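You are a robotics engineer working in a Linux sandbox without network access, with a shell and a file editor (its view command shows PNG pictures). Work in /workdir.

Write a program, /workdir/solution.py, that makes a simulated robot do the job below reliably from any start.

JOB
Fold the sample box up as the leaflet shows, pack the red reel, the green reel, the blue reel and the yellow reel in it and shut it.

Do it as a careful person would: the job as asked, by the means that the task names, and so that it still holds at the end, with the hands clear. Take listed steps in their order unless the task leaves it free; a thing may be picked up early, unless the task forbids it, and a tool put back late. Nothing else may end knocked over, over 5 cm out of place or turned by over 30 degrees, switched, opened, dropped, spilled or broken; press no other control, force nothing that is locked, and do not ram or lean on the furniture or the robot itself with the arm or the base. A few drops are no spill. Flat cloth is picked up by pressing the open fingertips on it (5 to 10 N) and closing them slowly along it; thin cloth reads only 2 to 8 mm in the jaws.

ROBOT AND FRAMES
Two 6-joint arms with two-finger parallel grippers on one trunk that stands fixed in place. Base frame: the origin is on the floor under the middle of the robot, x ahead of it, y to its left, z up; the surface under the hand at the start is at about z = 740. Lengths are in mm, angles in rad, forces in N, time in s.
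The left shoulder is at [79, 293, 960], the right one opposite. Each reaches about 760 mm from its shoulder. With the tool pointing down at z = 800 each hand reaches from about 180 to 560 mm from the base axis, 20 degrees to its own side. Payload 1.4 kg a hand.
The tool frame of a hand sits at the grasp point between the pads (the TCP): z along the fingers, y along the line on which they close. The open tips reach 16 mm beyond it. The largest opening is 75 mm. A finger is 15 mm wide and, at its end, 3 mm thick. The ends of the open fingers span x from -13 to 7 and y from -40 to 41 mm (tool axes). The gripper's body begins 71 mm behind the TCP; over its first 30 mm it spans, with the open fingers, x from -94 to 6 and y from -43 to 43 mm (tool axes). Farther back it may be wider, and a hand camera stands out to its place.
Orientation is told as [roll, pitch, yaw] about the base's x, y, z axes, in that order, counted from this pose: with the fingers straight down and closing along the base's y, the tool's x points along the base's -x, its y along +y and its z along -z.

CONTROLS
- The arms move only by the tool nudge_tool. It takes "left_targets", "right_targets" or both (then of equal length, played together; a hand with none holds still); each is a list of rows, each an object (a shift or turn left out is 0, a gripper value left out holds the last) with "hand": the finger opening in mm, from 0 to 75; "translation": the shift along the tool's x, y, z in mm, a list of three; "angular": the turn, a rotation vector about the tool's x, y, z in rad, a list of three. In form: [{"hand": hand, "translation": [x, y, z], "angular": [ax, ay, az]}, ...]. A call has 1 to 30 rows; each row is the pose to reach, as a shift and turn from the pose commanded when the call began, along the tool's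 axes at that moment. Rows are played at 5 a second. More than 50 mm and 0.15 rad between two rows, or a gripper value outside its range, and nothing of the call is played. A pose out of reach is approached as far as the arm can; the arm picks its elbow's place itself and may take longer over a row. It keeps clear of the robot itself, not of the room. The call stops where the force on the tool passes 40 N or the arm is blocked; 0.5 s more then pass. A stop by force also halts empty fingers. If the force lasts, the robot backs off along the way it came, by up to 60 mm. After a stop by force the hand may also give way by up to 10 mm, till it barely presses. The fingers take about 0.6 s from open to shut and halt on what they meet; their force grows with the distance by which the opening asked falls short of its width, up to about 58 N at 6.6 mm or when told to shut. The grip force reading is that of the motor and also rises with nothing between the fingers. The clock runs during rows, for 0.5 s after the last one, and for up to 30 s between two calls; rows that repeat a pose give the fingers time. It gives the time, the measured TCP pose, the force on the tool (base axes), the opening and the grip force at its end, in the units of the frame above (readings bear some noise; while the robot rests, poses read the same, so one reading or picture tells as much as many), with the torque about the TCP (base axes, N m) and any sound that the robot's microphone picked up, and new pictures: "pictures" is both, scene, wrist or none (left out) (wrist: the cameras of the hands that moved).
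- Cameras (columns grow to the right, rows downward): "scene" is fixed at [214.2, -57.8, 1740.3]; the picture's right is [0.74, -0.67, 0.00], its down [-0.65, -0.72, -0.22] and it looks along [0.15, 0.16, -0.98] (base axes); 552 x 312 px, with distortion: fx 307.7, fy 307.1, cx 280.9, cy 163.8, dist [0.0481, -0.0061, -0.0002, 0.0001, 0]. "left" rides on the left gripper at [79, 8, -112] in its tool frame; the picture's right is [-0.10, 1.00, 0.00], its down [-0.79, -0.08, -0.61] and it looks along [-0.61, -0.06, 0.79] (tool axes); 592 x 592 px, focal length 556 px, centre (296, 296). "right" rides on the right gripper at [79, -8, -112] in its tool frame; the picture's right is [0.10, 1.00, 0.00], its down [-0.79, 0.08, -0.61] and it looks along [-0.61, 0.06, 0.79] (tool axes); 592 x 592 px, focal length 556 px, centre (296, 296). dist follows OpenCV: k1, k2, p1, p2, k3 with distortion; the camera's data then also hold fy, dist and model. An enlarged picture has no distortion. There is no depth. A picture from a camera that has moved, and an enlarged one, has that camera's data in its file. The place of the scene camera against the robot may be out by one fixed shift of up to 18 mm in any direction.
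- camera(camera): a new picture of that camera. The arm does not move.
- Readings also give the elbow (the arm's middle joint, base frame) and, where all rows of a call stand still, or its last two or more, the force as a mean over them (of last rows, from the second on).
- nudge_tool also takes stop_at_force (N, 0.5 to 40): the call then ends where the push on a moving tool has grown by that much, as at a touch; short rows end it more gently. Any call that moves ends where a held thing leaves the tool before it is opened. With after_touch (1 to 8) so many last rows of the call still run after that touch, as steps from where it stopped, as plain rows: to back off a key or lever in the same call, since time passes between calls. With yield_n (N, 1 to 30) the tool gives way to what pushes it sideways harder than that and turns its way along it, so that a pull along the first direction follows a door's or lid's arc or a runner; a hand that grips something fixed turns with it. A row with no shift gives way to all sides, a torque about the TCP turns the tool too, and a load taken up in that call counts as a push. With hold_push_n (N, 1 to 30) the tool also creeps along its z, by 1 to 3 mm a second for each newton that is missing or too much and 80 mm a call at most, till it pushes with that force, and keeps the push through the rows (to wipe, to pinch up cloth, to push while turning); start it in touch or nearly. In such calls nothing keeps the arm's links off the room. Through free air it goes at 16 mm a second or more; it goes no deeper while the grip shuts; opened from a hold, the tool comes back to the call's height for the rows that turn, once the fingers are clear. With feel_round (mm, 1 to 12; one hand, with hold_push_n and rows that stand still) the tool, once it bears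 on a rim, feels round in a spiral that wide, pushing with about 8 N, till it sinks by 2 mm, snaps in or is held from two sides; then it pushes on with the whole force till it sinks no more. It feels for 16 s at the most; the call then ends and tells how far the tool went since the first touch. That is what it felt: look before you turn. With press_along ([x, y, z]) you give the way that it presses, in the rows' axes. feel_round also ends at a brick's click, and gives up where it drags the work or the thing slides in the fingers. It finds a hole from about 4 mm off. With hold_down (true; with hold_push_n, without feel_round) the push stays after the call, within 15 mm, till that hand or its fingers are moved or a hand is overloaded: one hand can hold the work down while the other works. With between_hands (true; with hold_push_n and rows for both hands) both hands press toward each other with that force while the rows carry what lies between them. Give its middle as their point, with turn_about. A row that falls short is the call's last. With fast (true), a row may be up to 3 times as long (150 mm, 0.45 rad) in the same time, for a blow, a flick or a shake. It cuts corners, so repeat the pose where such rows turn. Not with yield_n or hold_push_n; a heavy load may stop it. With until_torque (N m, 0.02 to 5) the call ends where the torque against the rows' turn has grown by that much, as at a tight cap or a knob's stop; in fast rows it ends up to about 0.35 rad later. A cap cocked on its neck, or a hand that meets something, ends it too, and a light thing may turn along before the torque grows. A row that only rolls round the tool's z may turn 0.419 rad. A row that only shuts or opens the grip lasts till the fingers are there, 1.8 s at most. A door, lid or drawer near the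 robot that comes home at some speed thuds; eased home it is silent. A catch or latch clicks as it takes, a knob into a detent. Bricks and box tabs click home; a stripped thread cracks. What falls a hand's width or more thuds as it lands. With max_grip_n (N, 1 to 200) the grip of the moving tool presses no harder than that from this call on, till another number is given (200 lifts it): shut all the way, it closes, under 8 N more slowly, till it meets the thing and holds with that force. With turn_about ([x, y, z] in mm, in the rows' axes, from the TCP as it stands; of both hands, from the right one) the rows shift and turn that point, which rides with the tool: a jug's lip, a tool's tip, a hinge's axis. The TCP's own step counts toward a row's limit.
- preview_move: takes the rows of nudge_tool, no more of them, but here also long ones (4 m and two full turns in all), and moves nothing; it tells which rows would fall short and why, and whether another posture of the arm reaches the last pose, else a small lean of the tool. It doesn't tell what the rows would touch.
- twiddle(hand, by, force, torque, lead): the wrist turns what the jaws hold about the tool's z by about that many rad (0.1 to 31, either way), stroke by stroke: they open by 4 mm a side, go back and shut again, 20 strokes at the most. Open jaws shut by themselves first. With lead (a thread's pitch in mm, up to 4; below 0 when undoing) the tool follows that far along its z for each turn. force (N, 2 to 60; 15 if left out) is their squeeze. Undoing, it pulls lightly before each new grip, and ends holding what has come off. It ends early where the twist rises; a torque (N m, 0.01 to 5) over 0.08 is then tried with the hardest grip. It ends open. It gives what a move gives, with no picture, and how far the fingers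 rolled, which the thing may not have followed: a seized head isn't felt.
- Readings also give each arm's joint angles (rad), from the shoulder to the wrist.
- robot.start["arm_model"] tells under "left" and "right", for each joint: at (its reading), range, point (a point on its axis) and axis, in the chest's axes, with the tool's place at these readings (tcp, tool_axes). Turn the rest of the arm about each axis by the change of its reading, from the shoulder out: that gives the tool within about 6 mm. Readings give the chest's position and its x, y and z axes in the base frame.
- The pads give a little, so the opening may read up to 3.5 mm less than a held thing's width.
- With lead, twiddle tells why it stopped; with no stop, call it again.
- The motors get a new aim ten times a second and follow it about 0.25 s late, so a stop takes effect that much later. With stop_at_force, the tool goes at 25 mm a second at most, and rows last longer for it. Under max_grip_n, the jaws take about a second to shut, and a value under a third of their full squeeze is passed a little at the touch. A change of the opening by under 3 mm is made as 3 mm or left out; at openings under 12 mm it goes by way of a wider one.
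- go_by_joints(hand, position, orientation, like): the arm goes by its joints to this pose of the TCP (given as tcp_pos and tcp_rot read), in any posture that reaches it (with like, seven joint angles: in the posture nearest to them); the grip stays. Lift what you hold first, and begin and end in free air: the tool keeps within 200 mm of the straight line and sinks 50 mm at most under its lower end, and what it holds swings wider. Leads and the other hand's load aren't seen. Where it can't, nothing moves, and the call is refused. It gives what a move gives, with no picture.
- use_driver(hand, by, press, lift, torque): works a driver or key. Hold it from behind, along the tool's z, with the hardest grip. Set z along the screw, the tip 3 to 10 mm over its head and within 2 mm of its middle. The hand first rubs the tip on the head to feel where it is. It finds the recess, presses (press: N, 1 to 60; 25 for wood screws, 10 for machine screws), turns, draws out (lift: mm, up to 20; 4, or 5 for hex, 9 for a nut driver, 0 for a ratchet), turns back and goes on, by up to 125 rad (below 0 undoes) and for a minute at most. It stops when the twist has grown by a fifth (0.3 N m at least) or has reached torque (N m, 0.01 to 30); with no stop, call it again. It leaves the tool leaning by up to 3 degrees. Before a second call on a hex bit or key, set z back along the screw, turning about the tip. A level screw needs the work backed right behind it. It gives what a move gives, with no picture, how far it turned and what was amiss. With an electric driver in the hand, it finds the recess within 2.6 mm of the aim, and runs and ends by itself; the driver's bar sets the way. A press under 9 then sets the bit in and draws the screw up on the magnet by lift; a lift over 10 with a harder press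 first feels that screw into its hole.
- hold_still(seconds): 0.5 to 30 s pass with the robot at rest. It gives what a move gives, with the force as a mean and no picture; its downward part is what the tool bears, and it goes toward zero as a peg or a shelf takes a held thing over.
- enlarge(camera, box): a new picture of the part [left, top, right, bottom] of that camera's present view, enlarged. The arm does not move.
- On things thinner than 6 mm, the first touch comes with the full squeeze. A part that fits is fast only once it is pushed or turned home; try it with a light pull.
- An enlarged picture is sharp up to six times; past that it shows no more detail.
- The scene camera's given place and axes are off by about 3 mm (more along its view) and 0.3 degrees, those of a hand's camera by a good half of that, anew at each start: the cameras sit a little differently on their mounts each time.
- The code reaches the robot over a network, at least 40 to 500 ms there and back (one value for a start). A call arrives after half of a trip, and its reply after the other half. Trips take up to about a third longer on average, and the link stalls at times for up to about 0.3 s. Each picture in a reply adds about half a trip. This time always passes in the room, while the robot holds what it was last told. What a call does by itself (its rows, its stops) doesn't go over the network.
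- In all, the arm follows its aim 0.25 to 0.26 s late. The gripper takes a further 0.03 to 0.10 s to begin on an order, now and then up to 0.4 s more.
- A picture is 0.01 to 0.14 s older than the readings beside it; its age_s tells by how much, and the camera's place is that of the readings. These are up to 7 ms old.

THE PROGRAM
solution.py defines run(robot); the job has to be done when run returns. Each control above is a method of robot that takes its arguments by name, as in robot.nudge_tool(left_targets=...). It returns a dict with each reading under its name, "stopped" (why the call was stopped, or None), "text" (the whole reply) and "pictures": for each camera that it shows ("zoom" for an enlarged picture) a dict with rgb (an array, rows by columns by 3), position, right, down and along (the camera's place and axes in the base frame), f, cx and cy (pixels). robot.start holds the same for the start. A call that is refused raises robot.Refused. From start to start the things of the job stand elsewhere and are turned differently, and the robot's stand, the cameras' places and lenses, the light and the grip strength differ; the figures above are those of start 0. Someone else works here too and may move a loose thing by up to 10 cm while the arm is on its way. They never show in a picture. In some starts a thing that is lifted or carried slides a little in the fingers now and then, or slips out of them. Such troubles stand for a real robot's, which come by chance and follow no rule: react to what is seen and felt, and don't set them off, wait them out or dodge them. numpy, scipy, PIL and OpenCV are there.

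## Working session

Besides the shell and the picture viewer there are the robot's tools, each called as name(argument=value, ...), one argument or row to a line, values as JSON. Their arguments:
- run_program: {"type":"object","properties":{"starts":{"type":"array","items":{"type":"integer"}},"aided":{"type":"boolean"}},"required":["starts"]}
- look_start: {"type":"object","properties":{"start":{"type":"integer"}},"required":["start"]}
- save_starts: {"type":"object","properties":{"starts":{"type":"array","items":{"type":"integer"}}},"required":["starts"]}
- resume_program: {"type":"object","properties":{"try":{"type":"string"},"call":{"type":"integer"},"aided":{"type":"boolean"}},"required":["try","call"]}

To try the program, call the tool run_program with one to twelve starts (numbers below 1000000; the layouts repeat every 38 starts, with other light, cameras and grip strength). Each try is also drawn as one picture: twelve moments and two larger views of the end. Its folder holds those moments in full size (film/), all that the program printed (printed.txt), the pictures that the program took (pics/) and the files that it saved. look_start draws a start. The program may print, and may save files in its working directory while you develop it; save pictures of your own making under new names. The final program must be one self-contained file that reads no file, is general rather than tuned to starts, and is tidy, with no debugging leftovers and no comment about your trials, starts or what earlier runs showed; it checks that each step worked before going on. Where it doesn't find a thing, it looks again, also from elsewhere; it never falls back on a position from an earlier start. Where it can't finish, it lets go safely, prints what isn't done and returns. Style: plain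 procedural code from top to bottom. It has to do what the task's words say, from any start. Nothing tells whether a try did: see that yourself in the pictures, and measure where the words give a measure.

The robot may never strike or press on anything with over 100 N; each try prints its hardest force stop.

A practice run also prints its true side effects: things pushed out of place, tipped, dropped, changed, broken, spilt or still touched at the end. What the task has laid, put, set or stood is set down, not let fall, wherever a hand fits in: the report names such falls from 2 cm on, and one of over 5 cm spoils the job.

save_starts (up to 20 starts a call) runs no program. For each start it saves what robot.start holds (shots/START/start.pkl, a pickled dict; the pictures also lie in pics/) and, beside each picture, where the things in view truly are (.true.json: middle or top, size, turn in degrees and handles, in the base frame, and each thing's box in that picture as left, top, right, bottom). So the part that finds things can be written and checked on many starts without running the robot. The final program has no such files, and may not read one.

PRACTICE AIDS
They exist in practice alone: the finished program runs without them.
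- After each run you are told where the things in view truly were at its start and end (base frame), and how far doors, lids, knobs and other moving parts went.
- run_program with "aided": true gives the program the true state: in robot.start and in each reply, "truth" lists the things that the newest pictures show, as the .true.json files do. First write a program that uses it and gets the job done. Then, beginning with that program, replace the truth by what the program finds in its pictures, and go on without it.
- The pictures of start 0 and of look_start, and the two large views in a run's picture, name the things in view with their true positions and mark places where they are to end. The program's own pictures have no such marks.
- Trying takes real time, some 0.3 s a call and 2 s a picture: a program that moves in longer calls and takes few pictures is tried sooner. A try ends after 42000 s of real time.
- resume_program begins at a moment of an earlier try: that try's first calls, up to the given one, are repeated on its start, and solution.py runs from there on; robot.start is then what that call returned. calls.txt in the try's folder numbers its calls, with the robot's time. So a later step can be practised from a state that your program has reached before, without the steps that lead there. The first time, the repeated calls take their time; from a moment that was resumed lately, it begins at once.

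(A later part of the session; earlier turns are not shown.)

View /workdir/pics/leaf.png

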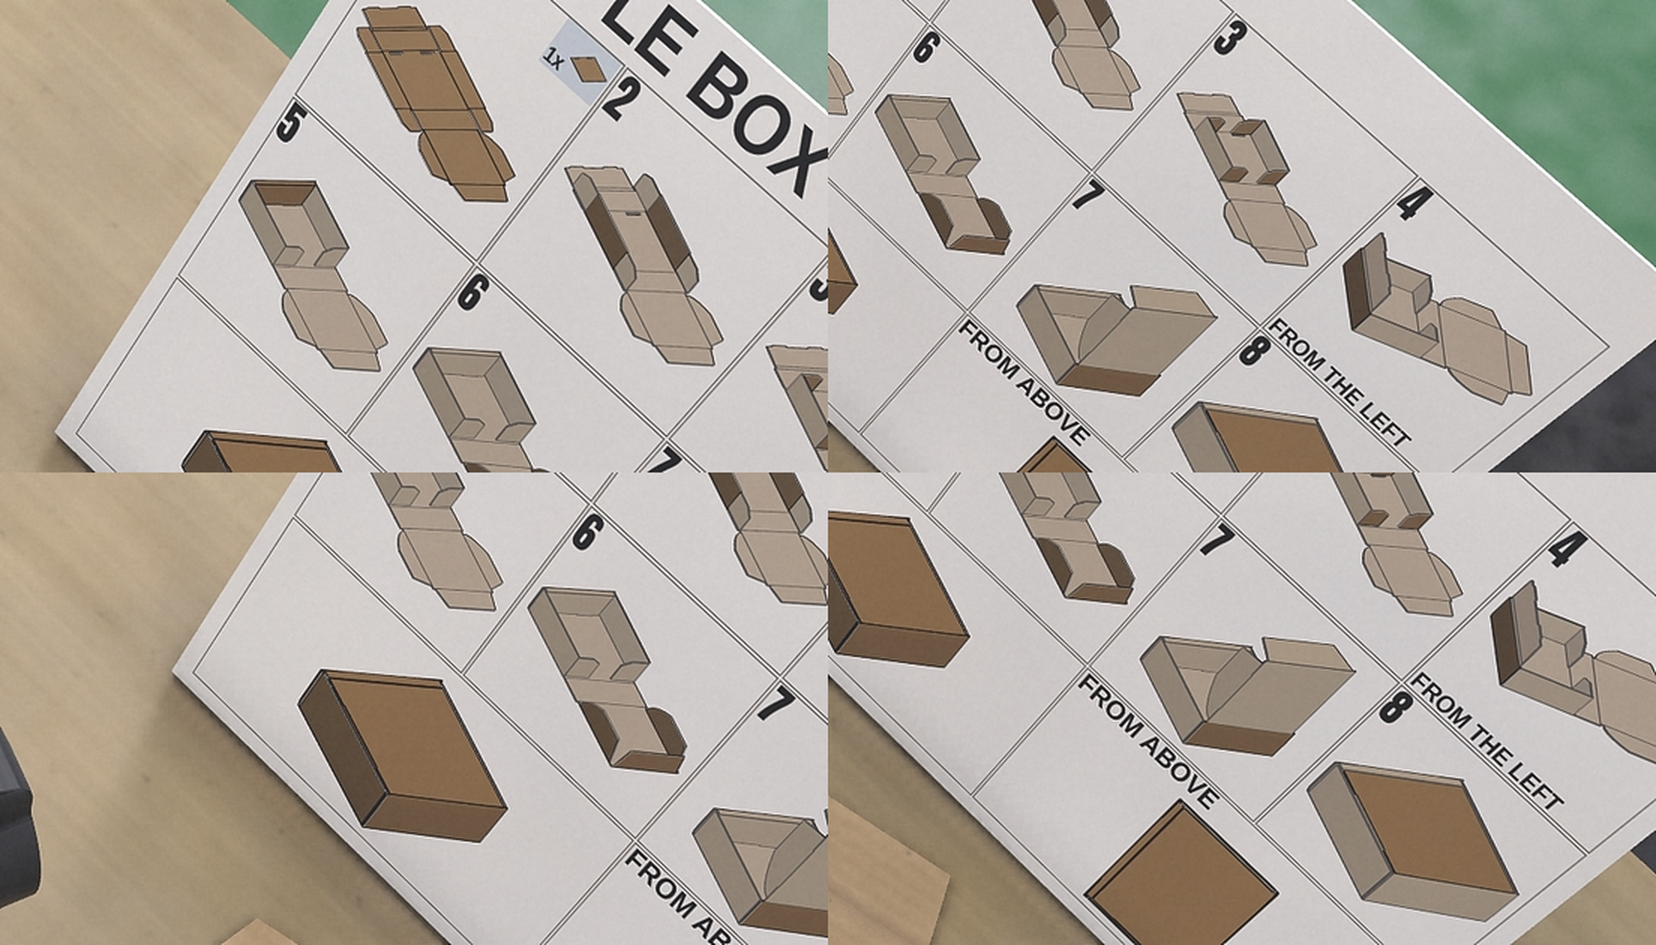

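View /workdir/runs/003_start0/film.png

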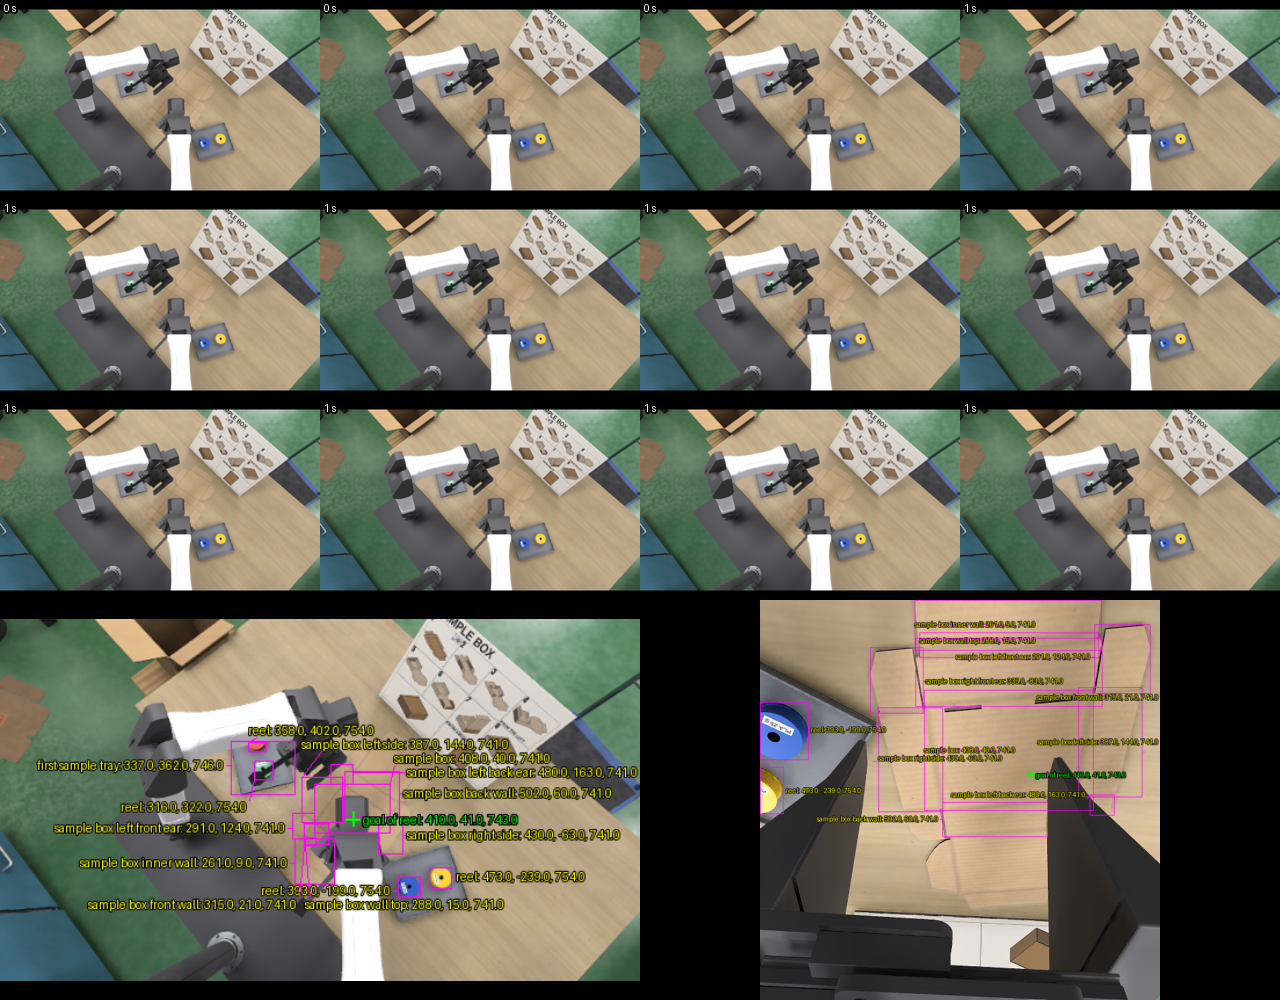

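```bash
cd /workdir; cat > solution.py <<'EOF'
import numpy as np, pickle
from scipy.spatial.transform import Rotation as Rot
R0=np.diag([-1.,1.,-1.])
def rpy(r): return Rot.from_euler('xyz',r).as_matrix()@R0
def run(robot):
    s=robot.start
    cmd={h:(np.array(s[h+'_tcp_pos']),rpy(s[h+'_tcp_rot'])) for h in('left','right')}
    def move(pic=None,**tg):
        n=1
        for h,(p,R) in tg.items():
            p0,Rc=cmd[h]
            n=max(n,int(np.ceil(np.linalg.norm(p-p0)/40)),int(np.ceil(Rot.from_matrix(Rc.T@R).magnitude()/.12)))
        a={}
        for h,(p,R) in tg.items():
            p0,Rc=cmd[h]
            d=Rc.T@(np.array(p)-p0);w=Rot.from_matrix(Rc.T@R).as_rotvec()
            a[h+'_targets']=[{'translation':list(d*i/n),'angular':list(w*i/n)} for i in list(range(1,n+1))+[n]]
            cmd[h]=(np.array(p,float),R)
        if pic:a['pictures']=pic
        r=robot.nudge_tool(**a);print(r['text']);return r
    r=move('both',left=(np.array([250,420,1000.]),rpy([0,0,0])),right=(np.array([250,-420,1000.]),rpy([0,0,0])))
    print(r['truth'])
    robot.enlarge(camera='scene',box=[230,90,390,250])
    robot.enlarge(camera='scene',box=[250,150,342,235])
    robot.enlarge(camera='scene',box=[290,100,382,185])
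    for p,pit in (([330,40,980],.6),([230,20,900],.6),([430,60,900],.6),([480,60,950],.0),([250,60,950],.0)):
        r=move('wrist',right=(np.array(p,float),rpy([0,pit,0.2])))
        print(r['truth'])
    r=move('both',right=(np.array([400,0,1000.]),rpy([0,-.7,0.])))
EOF
```

```text
(no output)
```

run_program(
  starts=[0],
  aided=true,
)

```text
start 0: the program ran to its end; ended at 14 s after 10 calls; force stops 0; side effects: none; picture: runs/004_start0/film.png
truly, at the start (base frame, mm): sample box middle [408.0, 40.0, 741.0], turned -78.0 degrees; reel middle [358.0, 402.0, 754.0], turned 152.0 degrees; sample box inside top [410.0, 41.0, 743.0], turned -78.0 degrees; reel middle [316.0, 322.0, 754.0], turned 152.0 degrees; reel middle [393.0, -199.0, 754.0], turned -117.0 degrees; reel middle [473.0, -239.0, 754.0], turned -117.0 degrees; sample box left side middle [387.0, 144.0, 741.0], turned to -0.0 degrees (shut 90.0, open 0.0); sample box left front ear middle [291.0, 124.0, 741.0], turned to -0.0 degrees (shut 90.0, open 0.0); sample box inner wall middle [261.0, 9.0, 741.0], turned to 0.0 degrees (shut 90.0, open 0.0); sample box wall top middle [288.0, 15.0, 741.0], turned to -0.0 degrees (shut 90.0, open 0.0); sample box front wall middle [315.0, 21.0, 741.0], turned to -0.0 degrees (shut 90.0, open 0.0); sample box right front ear middle [335.0, -83.0, 741.0], turned to -0.0 degrees (shut 90.0, open 0.0); sample box left back ear middle [480.0, 163.0, 741.0], turned to 0.0 degrees (shut 90.0, open 0.0); first sample tray middle [337.0, 362.0, 746.0], turned 152.0 degrees; sample box right side middle [430.0, -63.0, 741.0], turned to -0.0 degrees (shut 90.0, open 0.0); sample box back wall middle [502.0, 60.0, 741.0], turned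 to -0.0 degrees (shut 90.0, open 0.0)
truly, at the end (base frame, mm): sample box middle [408.0, 40.0, 741.0], turned -78.0 degrees; reel middle [358.0, 402.0, 754.0], turned 152.0 degrees; sample box inside top [410.0, 41.0, 743.0], turned -78.0 degrees; reel middle [316.0, 322.0, 754.0], turned 152.0 degrees; reel middle [393.0, -199.0, 754.0], turned -117.0 degrees; reel middle [473.0, -239.0, 754.0], turned -117.0 degrees; first sample tray middle [337.0, 362.0, 746.0], turned 152.0 degrees; sample box right front ear middle [335.0, -83.0, 741.0], turned to -0.0 degrees (shut 90.0, open 0.0); second sample tray middle [433.0, -219.0, 746.0], turned -117.0 degrees; sample box inner wall middle [261.0, 9.0, 741.0], turned to 0.0 degrees (shut 90.0, open 0.0); sample box wall top middle [288.0, 15.0, 741.0], turned to -0.0 degrees (shut 90.0, open 0.0); sample box right side middle [430.0, -63.0, 741.0], turned to -0.0 degrees (shut 90.0, open 0.0); sample box front wall middle [315.0, 21.0, 741.0], turned to -0.0 degrees (shut 90.0, open 0.0); sample box left front ear middle [291.0, 124.0, 741.0], turned to -0.0 degrees (shut 90.0, open 0.0); sample box left side middle [387.0, 144.0, 741.0], turned to -0.0 degrees (shut 90.0, open 0.0); sample box right back ear middle [523.0, -43.0, 741.0], turned to 0.0 degrees (shut 90.0, open 0.0)
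truly, parts that move: sample box left side turns from 90 (shut) to 0 (open) degrees: -0 at the start, -0 to -0 on the way, -0 at the end; sample box left front ear turns from 90 (shut) to 0 (open) degrees: -0 at the start, -0 to -0 on the way, -0 at the end; sample box inner wall turns from 90 (shut) to 0 (open) degrees: 0 at the start, 0 to 0 on the way, 0 at the end; sample box wall top turns from 90 (shut) to 0 (open) degrees: -0 at the start, -0 to -0 on the way, -0 at the end; sample box front wall turns from 90 (shut) to 0 (open) degrees: -0 at the start, -0 to -0 on the way, -0 at the end; sample box right front ear turns from 90 (shut) to 0 (open) degrees: -0 at the start, -0 to -0 on the way, -0 at the end; sample box left back ear turns from 90 (shut) to 0 (open) degrees: 0 at the start, 0 to 0 on the way, 0 at the end; sample box right side turns from 90 (shut) to 0 (open) degrees: -0 at the start, -0 to -0 on the way, -0 at the end
, 12.0], 'yaw': 152.0, 'tilt': 0, 'foot_top_z': [740.0, 752.0]}, {'name': 'second sample tray', 'centre': [433.0, -219.0, 746.0], 'size': [160.0, 200.0, 12.0], 'yaw': -117.0, 'tilt': 0, 'foot_top_z': [740.0, 752.0]}, {'name': 'sample box inner wall', 'centre': [261.0, 9.0, 741.0], 'handles': [[246.0, 6.0, 741.0]], 'moves': 'turns', 'axis': [-0.21, 0.98, 0.0], 'pivot': [285.0, 14.0, 741.0], 'now': 0.0, 'shut_open': [90.0, 0.0]}, {'name': 'sample box wall top', 'centre': [288.0, 15.0, 741.0], 'moves': 'turns', 'axis': [-0.21, 0.98, 0.0], 'pivot': [291.0, 16.0, 741.0], 'now': -0.0, 'shut_open': [90.0, 0.0]}, {'name': 'sample box front wall', 'centre': [315.0, 21.0, 741.0], 'moves': 'turns', 'axis': [-0.21, 0.98, 0.0], 'pivot': [338.0, 26.0, 741.0], 'now': -0.0, 'shut_open': [90.0, 0.0]}, {'name': 'sample box right side', 'centre': [430.0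, -63.0, 741.0], 'moves': 'turns', 'axis': [-0.98, -0.21, 0.0], 'pivot': [425.0, -39.0, 741.0], 'now': -0.0, 'shut_open': [90.0, 0.0]}, {'name': 'sample box left front ear', 'centre': [291.0, 124.0, 741.0], 'handles': [[271.0, 109.0, 741.0]], 'moves': 'turns', 'axis': [-0.21, 0.98, 0.0], 'pivot': [320.0, 130.0, 741.0], 'now': -0.0, 'shut_open': [90.0, 0.0]}, {'name': 'sample box left side', 'centre': [387.0, 144.0, 741.0], 'moves': 'turns', 'axis': [0.98, 0.21, 0.0], 'pivot': [392.0, 120.0, 741.0], 'now': -0.0, 'shut_open': [90.0, 0.0]}, {'name': 'sample box right back ear', 'centre': [523.0, -43.0, 741.0], 'handles': [[542.0, -35.0, 741.0]], 'moves': 'turns', 'axis': [0.21, -0.98, 0.0], 'pivot': [497.0, -50.0, 741.0], 'now': 0.0, 'shut_open': [90.0, 0.0]}]
t: 13.4
left_tcp_pos: [248.7, 417.3, 997.5]
left_tcp_rot: [0.007, 0.014, 0.003]
left_force: [0.0, -1.0, -1.5]
left_ft_torque: [0.09, -0.02, 0.02]
left_opening: 75.1
left_grasp_force: 0.1
left_joint angles: [-0.459, -0.035, 0.0, 1.792, 1.393, 1.583, -0.456]
left_elbow: [69.9, 304.9, 1223.9]
right_tcp_pos: [223.7, -235.9, 937.9]
right_tcp_rot: [-0.004, -0.424, 0.074]
right_force: [2.1, 0.4, 1.8]
right_ft_torque: [0.07, -0.03, 0.03]
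right_opening: 75.1
right_grasp_force: 0.0
right_joint angles: [0.431, -0.611, 0.0, 2.424, 0.932, 1.717, 0.328]
right_elbow: [-59.8, -355.0, 1176.0]
right hand out of reach, approached as far as the arm can: row 1 (row 1: the arm would meet the robot's body; short by 21.0 mm and 0.087 rad)
right joints allow a turn about the tool's z of: [1.745, 0.0]
chest position: [0.3, -0.1, 959.9]
chest axes: [[1.0, 0.0, 0.0], [0.0, 1.0, 0.0], [0.0, 0.0, 1.0]]
```

```bash
cd /workdir; cut -c1-250 runs/004_start0/printed.txt | grep -v "^left\|chest"; ls runs/004_start0/pics; cat > mont.py <<'EOF'
import sys
from PIL import Image, ImageDraw
# usage: mont.py out cols scale files...
out=sys.argv[1];cols=int(sys.argv[2]);sc=float(sys.argv[3]);fs=sys.argv[4:]
ims=[Image.open(f).convert('RGB') for f in fs]
w=max(i.size[0] for i in ims);h=max(i.size[1] for i in ims)
rows=(len(ims)+cols-1)//cols
W=Image.new('RGB',(w*cols,h*rows))
for k,(i,f) in enumerate(zip(ims,fs)):
    d=ImageDraw.Draw(i);d.rectangle([0,0,110,12],fill=(0,0,0));d.text((2,0),f.split('/')[-1],fill=(255,255,0))
    W.paste(i,((k%cols)*w,(k//cols)*h))
W=W.resize((int(W.size[0]*sc),int(W.size[1]*sc)),Image.LANCZOS);W.save(out)
EOF
python3 mont.py pics/a.png 2 1.5 runs/004_start0/pics/001_scene.png runs/004_start0/pics/00[234]_zoom.png;  python3 mont.py pics/b.png 3 1 runs/004_start0/pics/00[5-9]_right.png runs/004_start0/pics/010_right.png
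```

```text
t: 2.8
right_tcp_pos: [244.6, -419.9, 998.9]
right_tcp_rot: [-0.012, 0.002, -0.004]
right_force: [-1.8, 1.5, -1.8]
right_ft_torque: [-0.07, 0.0, -0.04]
right_opening: 75.1
right_grasp_force: 0.1
right_joint angles: [-0.475, -0.056, 0.0, 1.805, 1.388, 1.583, -0.473]
right_elbow: [65.3, -301.9, 1224.0]
right joints allow a turn about the tool's z of: [2.793, -1.571]
[{'name': 'sample box', 'centre': [408.0, 40.0, 741.0], 'size': [163.0, 143.0, 3.0], 'yaw': -78.0, 'tilt': 0, 'foot_top_z': [740.0, 743.0]}, {'name': 'reel', 'centre': [358.0, 402.0, 754.0], 'size': [54.0, 54.0, 20.0], 'yaw': 152.0, 'tilt': 0, 'foot_
t: 5.1
right_tcp_pos: [277.8, -262.6, 993.3]
right_tcp_rot: [-0.016, 0.195, 0.075]
right_force: [-3.3, -1.5, -2.7]
right_ft_torque: [-0.02, -0.03, 0.08]
right_opening: 75.1
right_grasp_force: 0.1
right_joint angles: [0.155, 0.147, 0.0, 1.667, 1.524, 1.571, 0.079]
right_elbow: [118.1, -291.0, 1220.9]
right hand out of reach, approached as far as the arm can: row 5 (row 5: joint 4 at its end (1 is at the shoulder); short by 37.0 mm and 0.052 rad)
right joints allow a turn about the tool's z of: [1.047, -1.222]
[{'name': 'sample box', 'centre': [408.0, 40.0, 741.0], 'size': [163.0, 143.0, 3.0], 'yaw': -78.0, 'tilt': 0, 'foot_top_z': [740.0, 743.0]}, {'name': 'reel', 'centre': [358.0, 402.0, 754.0], 'size': [54.0, 54.0, 20.0], 'yaw': 152.0, 'tilt': 0, 'foot_
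t: 6.7
right_tcp_pos: [215.3, -270.2, 880.4]
right_tcp_rot: [-0.021, 0.207, 0.068]
right_force: [6.2, 1.9, -0.9]
right_ft_torque: [-0.01, -0.01, -0.06]
right_opening: 75.1
right_grasp_force: 0.1
right_joint angles: [0.164, 0.028, 0.0, 2.267, 1.054, 1.573, 0.094]
right_elbow: [87.0, -295.9, 1223.8]
right joints allow a turn about the tool's z of: [2.094, -2.269]
[{'name': 'sample box', 'centre': [408.0, 40.0, 741.0], 'size': [163.0, 143.0, 3.0], 'yaw': -78.0, 'tilt': 0, 'foot_top_z': [740.0, 743.0]}, {'name': 'reel', 'centre': [358.0, 402.0, 754.0], 'size': [54.0, 54.0, 20.0], 'yaw': 152.0, 'tilt': 0, 'foot_
t: 8.6
right_tcp_pos: [385.8, -254.0, 954.3]
right_tcp_rot: [-0.014, 0.188, 0.061]
right_force: [-7.2, -0.7, -2.7]
right_ft_torque: [0.02, -0.06, -0.1]
right_opening: 75.1
right_grasp_force: 0.1
right_joint angles: [0.131, 0.583, 0.0, 1.223, 1.525, 1.573, 0.068]
right_elbow: [223.9, -278.0, 1180.9]
right hand out of reach, approached as far as the arm can: row 6 (row 6: joint 4 at its end (1 is at the shoulder); short by 13.0 mm and 0.0 rad)
right joints allow a turn about the tool's z of: [2.094, -2.094]
[{'name': 'sample box', 'centre': [408.0, 40.0, 741.0], 'size': [163.0, 143.0, 3.0], 'yaw': -78.0, 'tilt': 0, 'foot_top_z': [740.0, 743.0]}, {'name': 'reel', 'centre': [358.0, 402.0, 754.0], 'size': [54.0, 54.0, 20.0], 'yaw': 152.0, 'tilt': 0, 'foot_
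t: 10.7
right_tcp_pos: [415.3, -260.6, 1016.0]
right_tcp_rot: [-0.005, -0.393, 0.07]
right_force: [6.8, 3.4, 3.8]
right_ft_torque: [0.09, 0.06, -0.05]
right_opening: 75.1
right_grasp_force: 0.1
right_joint angles: [0.117, 0.136, 0.0, 1.541, 1.072, 1.593, 0.042]
right_elbow: [116.1, -293.1, 1222.2]
right joints allow a turn about the tool's z of: [2.094, -2.094]
[{'name': 'sample box', 'centre': [408.0, 40.0, 741.0], 'size': [163.0, 143.0, 3.0], 'yaw': -78.0, 'tilt': 0, 'foot_top_z': [740.0, 743.0]}, {'name': 'reel', 'centre': [358.0, 402.0, 754.0], 'size': [54.0, 54.0, 20.0], 'yaw': 152.0, 'tilt': 0, 'foot_
t: 12.6
right_tcp_pos: [224.1, -234.8, 937.9]
right_tcp_rot: [-0.004, -0.418, 0.076]
right_force: [2.6, -0.2, 2.3]
right_ft_torque: [0.04, -0.04, 0.13]
right_opening: 75.1
right_grasp_force: 0.1
right_joint angles: [0.435, -0.602, 0.0, 2.419, 0.932, 1.716, 0.328]
right_elbow: [-58.1, -355.0, 1176.9]
right hand out of reach, approached as far as the arm can: row 6 (row 6: the arm would meet the robot's body; short by 17.0 mm and 0.0 rad)
right joints allow a turn about the tool's z of: [1.745, 0.0]
[{'name': 'sample box', 'centre': [408.0, 40.0, 741.0], 'size': [163.0, 143.0, 3.0], 'yaw': -78.0, 'tilt': 0, 'foot_top_z': [740.0, 743.0]}, {'name': 'reel', 'centre': [358.0, 402.0, 754.0], 'size': [54.0, 54.0, 20.0], 'yaw': 152.0, 'tilt': 0, 'foot_
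t: 13.4
right_tcp_pos: [223.7, -235.9, 937.9]
right_tcp_rot: [-0.004, -0.424, 0.074]
right_force: [2.1, 0.4, 1.8]
right_ft_torque: [0.07, -0.03, 0.03]
right_opening: 75.1
right_grasp_force: 0.0
right_joint angles: [0.431, -0.611, 0.0, 2.424, 0.932, 1.717, 0.328]
right_elbow: [-59.8, -355.0, 1176.0]
right hand out of reach, approached as far as the arm can: row 1 (row 1: the arm would meet the robot's body; short by 21.0 mm and 0.087 rad)
right joints allow a turn about the tool's z of: [1.745, 0.0]
000_left.json
000_left.png
000_right.json
000_right.png
000_scene.json
000_scene.png
001_left.json
001_left.png
001_right.json
001_right.png
001_scene.json
001_scene.png
002_zoom.json
002_zoom.png
003_zoom.json
003_zoom.png
004_zoom.json
004_zoom.png
005_right.json
005_right.png
006_right.json
006_right.png
007_right.json
007_right.png
009_right.json
009_right.png
010_right.json
010_right.png
011_right.json
011_right.png
011_scene.json
011_scene.png
```

View /workdir/pics/a.png

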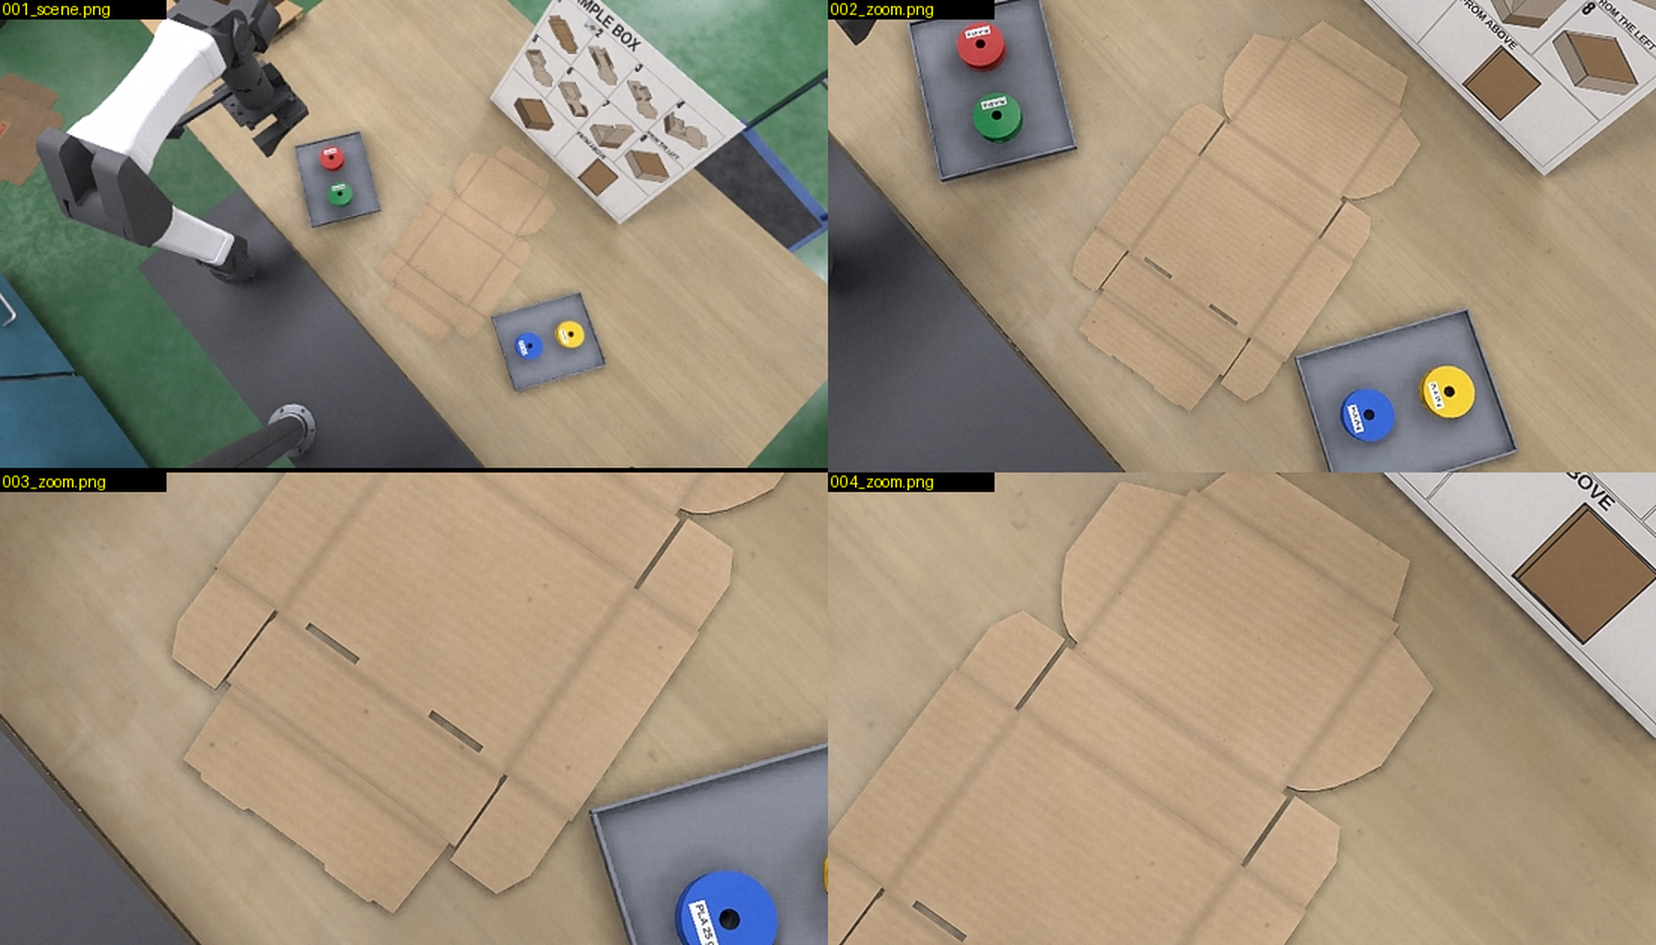

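View /workdir/pics/b.png

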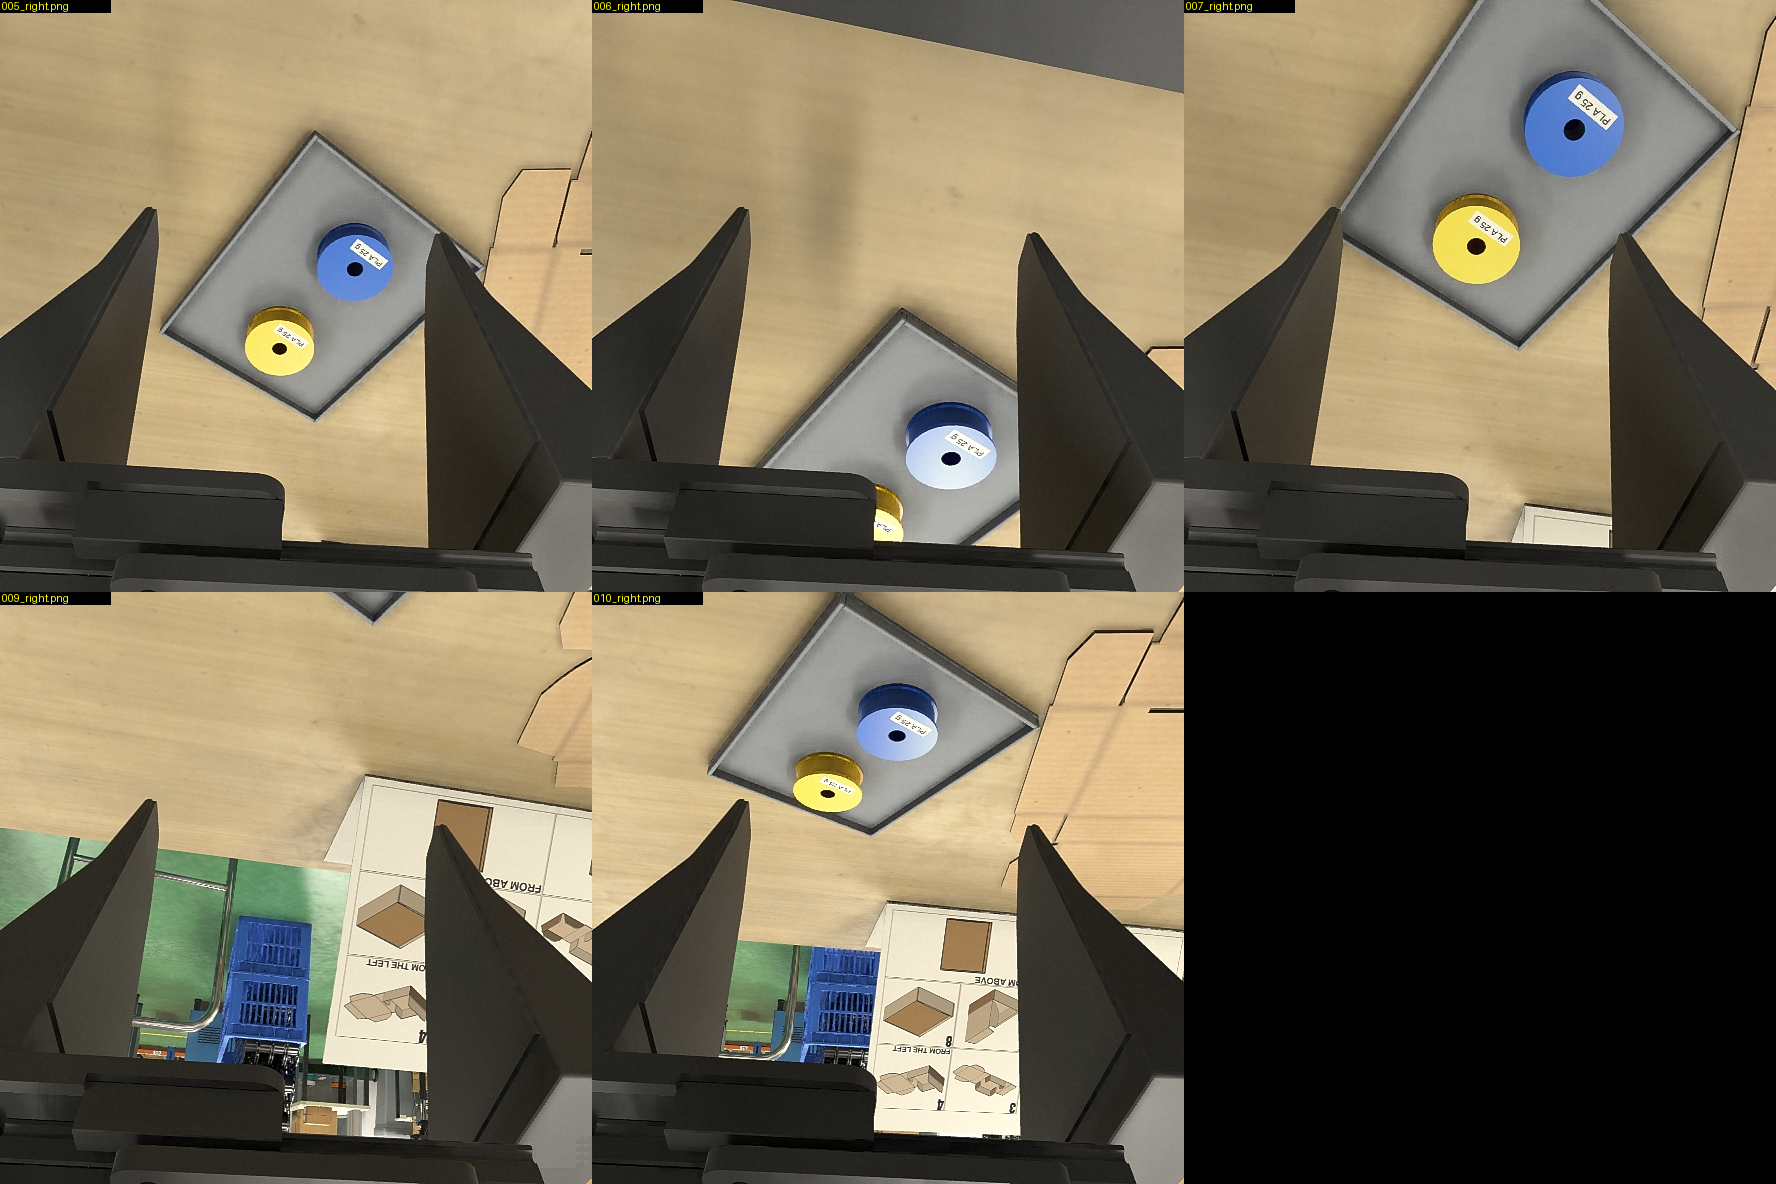

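```bash
cd /workdir; cat > rect.py <<'EOF'
import numpy as np,cv2,json
from PIL import Image
def load(f):
    c=json.load(open(f.replace('.png','.json')));c['rgb']=np.array(Image.open(f).convert('RGB'));return c
def proj(c,P):
    d=P-np.array(c['position']);z=d@np.array(c['along'])
    x=d@np.array(c['right'])/z;y=d@np.array(c['down'])/z
    if c.get('dist'):
        k1,k2,p1,p2,k3=c['dist'];r2=x*x+y*y;g=1+k1*r2+k2*r2*r2+k3*r2**3
        x,y=x*g+2*p1*x*y+p2*(r2+2*x*x),y*g+p1*(r2+2*y*y)+2*p2*x*y
    return np.stack([c['f']*x+c['cx'],c.get('fy',c['f'])*y+c['cy']],-1)
def rect(c,o,yaw,ur,vr,s,z=742.5):
    u=np.arange(ur[0],ur[1],1/s);v=np.arange(vr[1],vr[0],-1/s)
    U,V=np.meshgrid(u,v)
    P=np.stack([o[0]+U*np.cos(yaw)-V*np.sin(yaw),o[1]+U*np.sin(yaw)+V*np.cos(yaw),U*0+z],-1)
    q=proj(c,P).astype(np.float32)-.5
    return cv2.remap(c['rgb'],q[...,0],q[...,1],cv2.INTER_CUBIC)
if __name__=='__main__':
    out=None
    for n in('002','003','004'):
        c=load(f'runs/004_start0/pics/{n}_zoom.png');print({k:v for k,v in c.items() if k!='rgb'})
        im=rect(c,[408.3,40.4],np.radians(11.8),(-200,310),(-150,150),3.5)
        if out is None: out=im
        else:
            m=cv2.erode((im.sum(2)>0).astype(np.uint8),np.ones((15,15)))>0;out[m]=im[m]
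    for u in range(-200,310,20):
        x=int((u+200)*3.5);cv2.line(out,(x,0),(x,12),(255,0,0));cv2.putText(out,str(u),(x-10,26),0,.4,(0,0,0))
    for v in range(-140,150,20):
        y=int((150-v)*3.5);cv2.line(out,(0,y),(12,y),(255,0,0));cv2.putText(out,str(v),(14,y+4),0,.4,(0,0,0))
    Image.fromarray(out).save('pics/a.png')
EOF
python3 rect.py
```

```text
{'position': [214.2, -57.8, 1740.3], 'right': [0.7419, -0.6705, 0.0], 'down': [-0.654, -0.7237, -0.2202], 'along': [0.1476, 0.1634, -0.9755], 'f': 605.8, 'cx': 219.2, 'cy': 145.0, 'age_s': 0.038}
{'position': [214.2, -57.8, 1740.3], 'right': [0.7419, -0.6705, 0.0], 'down': [-0.654, -0.7237, -0.2202], 'along': [0.1476, 0.1634, -0.9755], 'f': 1139.0, 'cx': 220.3, 'cy': 51.1, 'age_s': 0.055}
{'position': [214.2, -57.8, 1740.3], 'right': [0.7419, -0.6705, 0.0], 'down': [-0.654, -0.7237, -0.2202], 'along': [0.1476, 0.1634, -0.9755], 'f': 1139.0, 'cx': 73.0, 'cy': 235.9, 'age_s': 0.049}
```

View /workdir/pics/a.png

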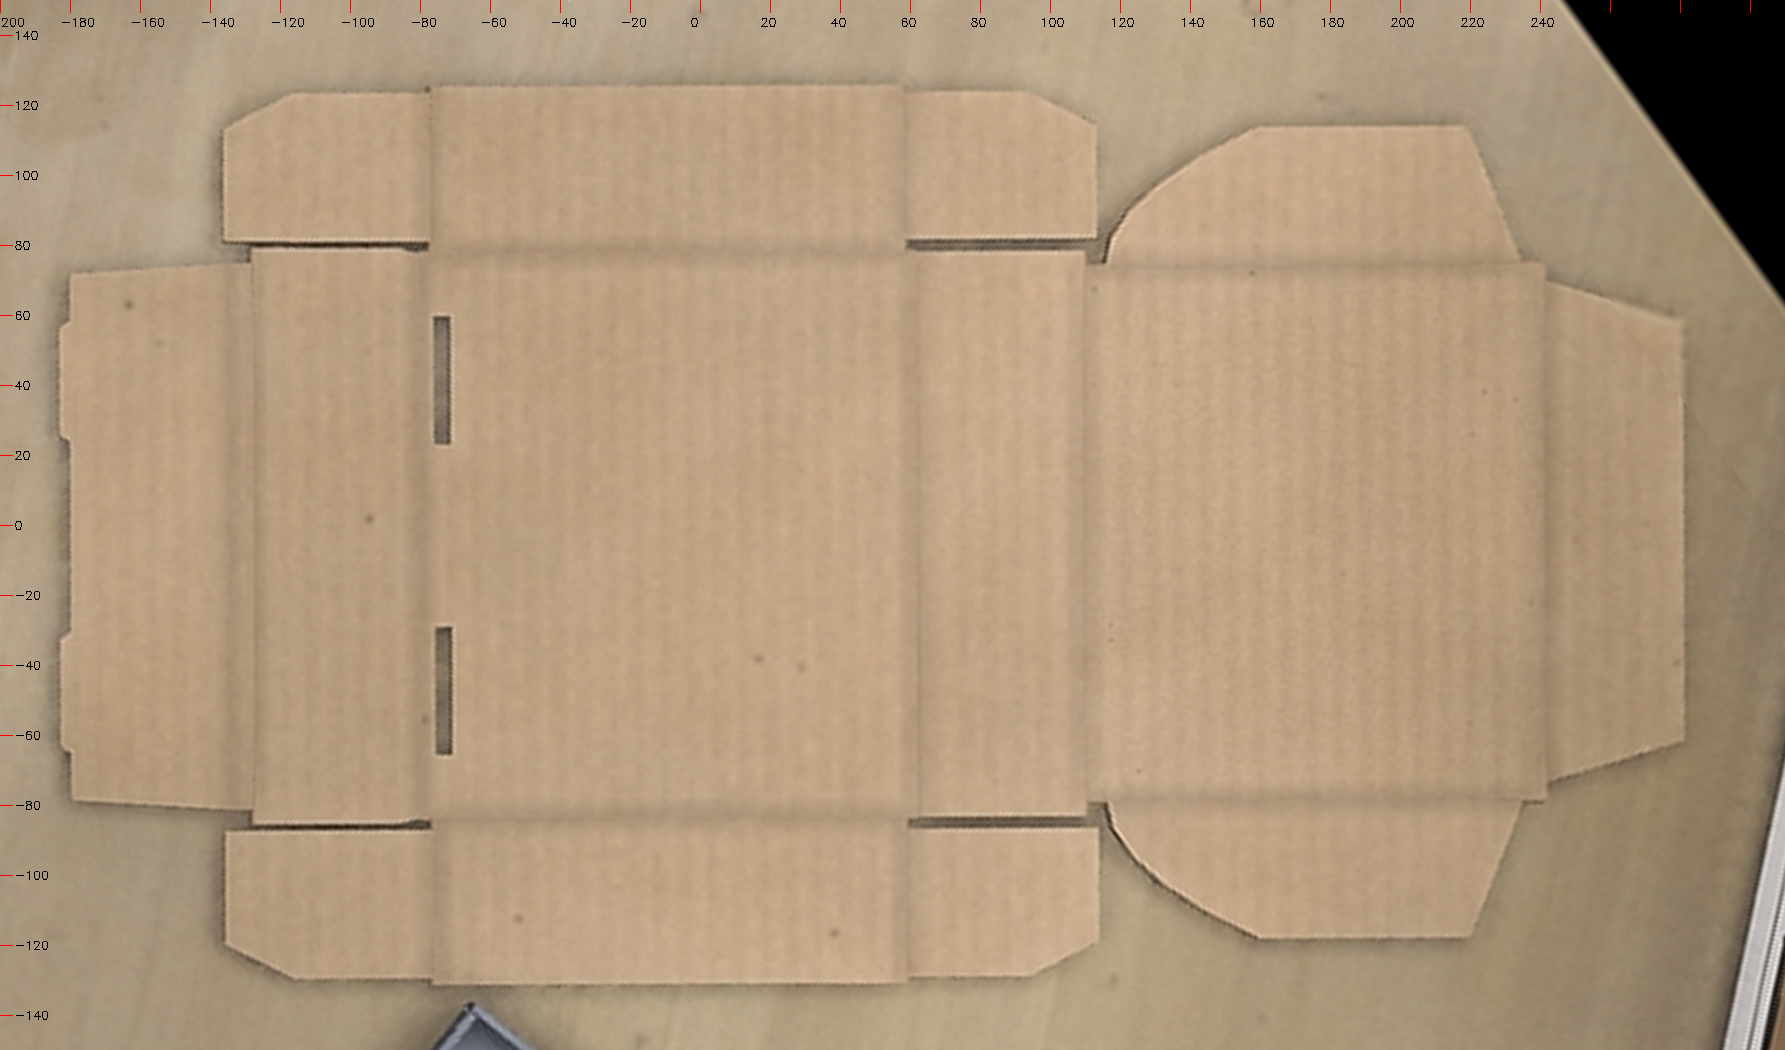

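```bash
cd /workdir; python3 - <<'EOF'
import pickle
from PIL import Image
W=Image.new('RGB',(552*4,312*5))
for s in range(20):
    d=pickle.load(open(f'shots/{s}/start.pkl','rb'))
    W.paste(Image.fromarray(d['pictures']['scene']['rgb']),((s%4)*552,(s//4)*312))
    c=d['pictures']['scene']
    print(s,c['position'],c['along'],c['f'],c['rgb'].shape,d['pictures']['left']['f'],d['pictures']['left']['rgb'].shape,d['pictures']['left'].get('dist'),d['chest position'],d['left_tcp_pos'],d['right_tcp_pos'])
W.resize((1840,1300),Image.LANCZOS).save('pics/a.png')
EOF
```

```text
0 [ 214.2  -57.8 1740.3] [ 0.1476  0.1634 -0.9755] 307.7 (312, 552, 3) 556.1 (592, 592, 3) None [0.3, -0.1, 959.9] [350.2, 182.1, 952.5] [268.1, -48.4, 975.1]
1 [  65.  -302.1 2049.4] [ 0.2904  0.2506 -0.9235] 433.0 (312, 552, 3) 556.1 (592, 592, 3) None [0.1, 0.1, 960.0] [351.1, 179.0, 952.7] [353.6, -177.2, 952.1]
2 [ 267.2 -198.4 1743.5] [ 0.1086  0.1954 -0.9747] 362.9 (312, 552, 3) 556.1 (592, 592, 3) None [-0.0, -0.2, 960.0] [268.7, 57.8, 952.7] [339.9, -200.7, 952.6]
3 [ 330.5    6.1 1770.5] [ 0.1133  0.1046 -0.988 ] 300.3 (312, 552, 3) 556.1 (592, 592, 3) None [-0.0, -0.1, 960.0] [314.7, 233.5, 952.7] [319.7, -99.3, 953.0]
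4 [ 218.4 -181.8 1686.9] [ 0.2176  0.2822 -0.9343] 368.1 (312, 552, 3) 556.1 (592, 592, 3) None [0.0, -0.0, 960.0] [360.8, 255.2, 952.7] [317.7, -99.8, 952.8]
5 [ -71.3  175.1 2127.8] [ 0.3503 -0.0333 -0.9361] 433.0 (312, 552, 3) 556.1 (592, 592, 3) None [-0.1, 0.0, 960.0] [261.2, 587.1, 953.5] [271.2, -42.5, 952.0]
6 [ 329.6 -248.4 1783. ] [ 0.1529  0.187  -0.9704] 317.9 (312, 552, 3) 556.1 (592, 592, 3) None [-0.1, 0.0, 959.9] [309.8, 121.7, 984.3] [262.1, -469.1, 1022.6]
7 [  97.1 -323.1 2143.6] [ 0.208   0.1968 -0.9581] 433.0 (312, 552, 3) 556.1 (592, 592, 3) None [-0.0, -0.0, 959.9] [318.9, 93.8, 954.5] [355.1, -171.6, 953.7]
8 [  63.    -7.7 2089.2] [ 0.3299 -0.0441 -0.943 ] 433.0 (312, 552, 3) 556.1 (592, 592, 3) None [0.1, -0.1, 959.9] [320.3, 88.4, 953.5] [296.3, -153.0, 979.4]
9 [ 258.5  -35.4 1833. ] [ 0.1597 -0.0556 -0.9856] 338.7 (312, 552, 3) 556.1 (592, 592, 3) None [0.3, 0.1, 960.1] [287.9, 428.2, 982.3] [292.2, -163.3, 1014.4]
10 [ 263.1 -109.3 1760.4] [ 0.0795  0.1283 -0.9885] 377.0 (312, 552, 3) 556.1 (592, 592, 3) None [-0.0, 0.1, 960.1] [325.0, 89.3, 952.7] [280.3, -182.4, 1009.4]
11 [  62.6   52.4 1716.9] [ 0.3754 -0.0449 -0.9258] 354.9 (312, 552, 3) 556.1 (592, 592, 3) None [-0.1, -0.2, 960.0] [311.7, 245.3, 1022.8] [267.9, -43.9, 952.6]
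12 [  90.9   50.4 1748.4] [ 0.3032  0.0532 -0.9515] 356.5 (312, 552, 3) 556.1 (592, 592, 3) None [0.0, -0.1, 960.2] [311.4, 242.7, 975.2] [324.5, -77.2, 952.3]
13 [ 291.2  -74.6 1801.1] [ 0.1685  0.1198 -0.9784] 359.6 (312, 552, 3) 556.1 (592, 592, 3) None [0.0, 0.0, 960.0] [300.8, 254.5, 978.5] [264.6, -72.5, 984.9]
14 [ 410.     4.5 1784.5] [ 0.1184  0.002  -0.993 ] 273.8 (312, 552, 3) 556.1 (592, 592, 3) None [0.1, 0.2, 959.9] [346.1, 192.9, 953.5] [317.6, -106.5, 974.0]
15 [ 124.4 -180.6 1697.7] [ 0.317   0.2208 -0.9224] 382.5 (312, 552, 3) 556.1 (592, 592, 3) None [-0.0, -0.1, 960.1] [338.1, 198.6, 953.0] [312.1, -117.4, 984.6]
16 [ 268.8 -170.9 1763.7] [ 0.1317  0.1204 -0.9839] 353.8 (312, 552, 3) 556.1 (592, 592, 3) None [0.1, -0.1, 960.3] [268.7, 44.7, 954.2] [336.7, -205.2, 952.2]
17 [ 206.5   36.  2153.4] [ 0.2066  0.0639 -0.9763] 433.0 (312, 552, 3) 556.1 (592, 592, 3) None [-0.1, 0.1, 960.0] [339.2, 203.2, 952.6] [316.4, -92.0, 952.5]
18 [ 148.4 -131.6 1705.9] [ 0.2975  0.2249 -0.9278] 395.7 (312, 552, 3) 556.1 (592, 592, 3) None [-0.0, -0.1, 959.9] [317.7, 96.4, 953.3] [310.7, -126.7, 953.3]
19 [ 344.7  -87.6 1786.7] [ 0.1331  0.195  -0.9717] 364.1 (312, 552, 3) 556.1 (592, 592, 3) None [-0.0, 0.0, 960.2] [245.8, 484.9, 993.7] [320.0, -91.8, 952.9]
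```

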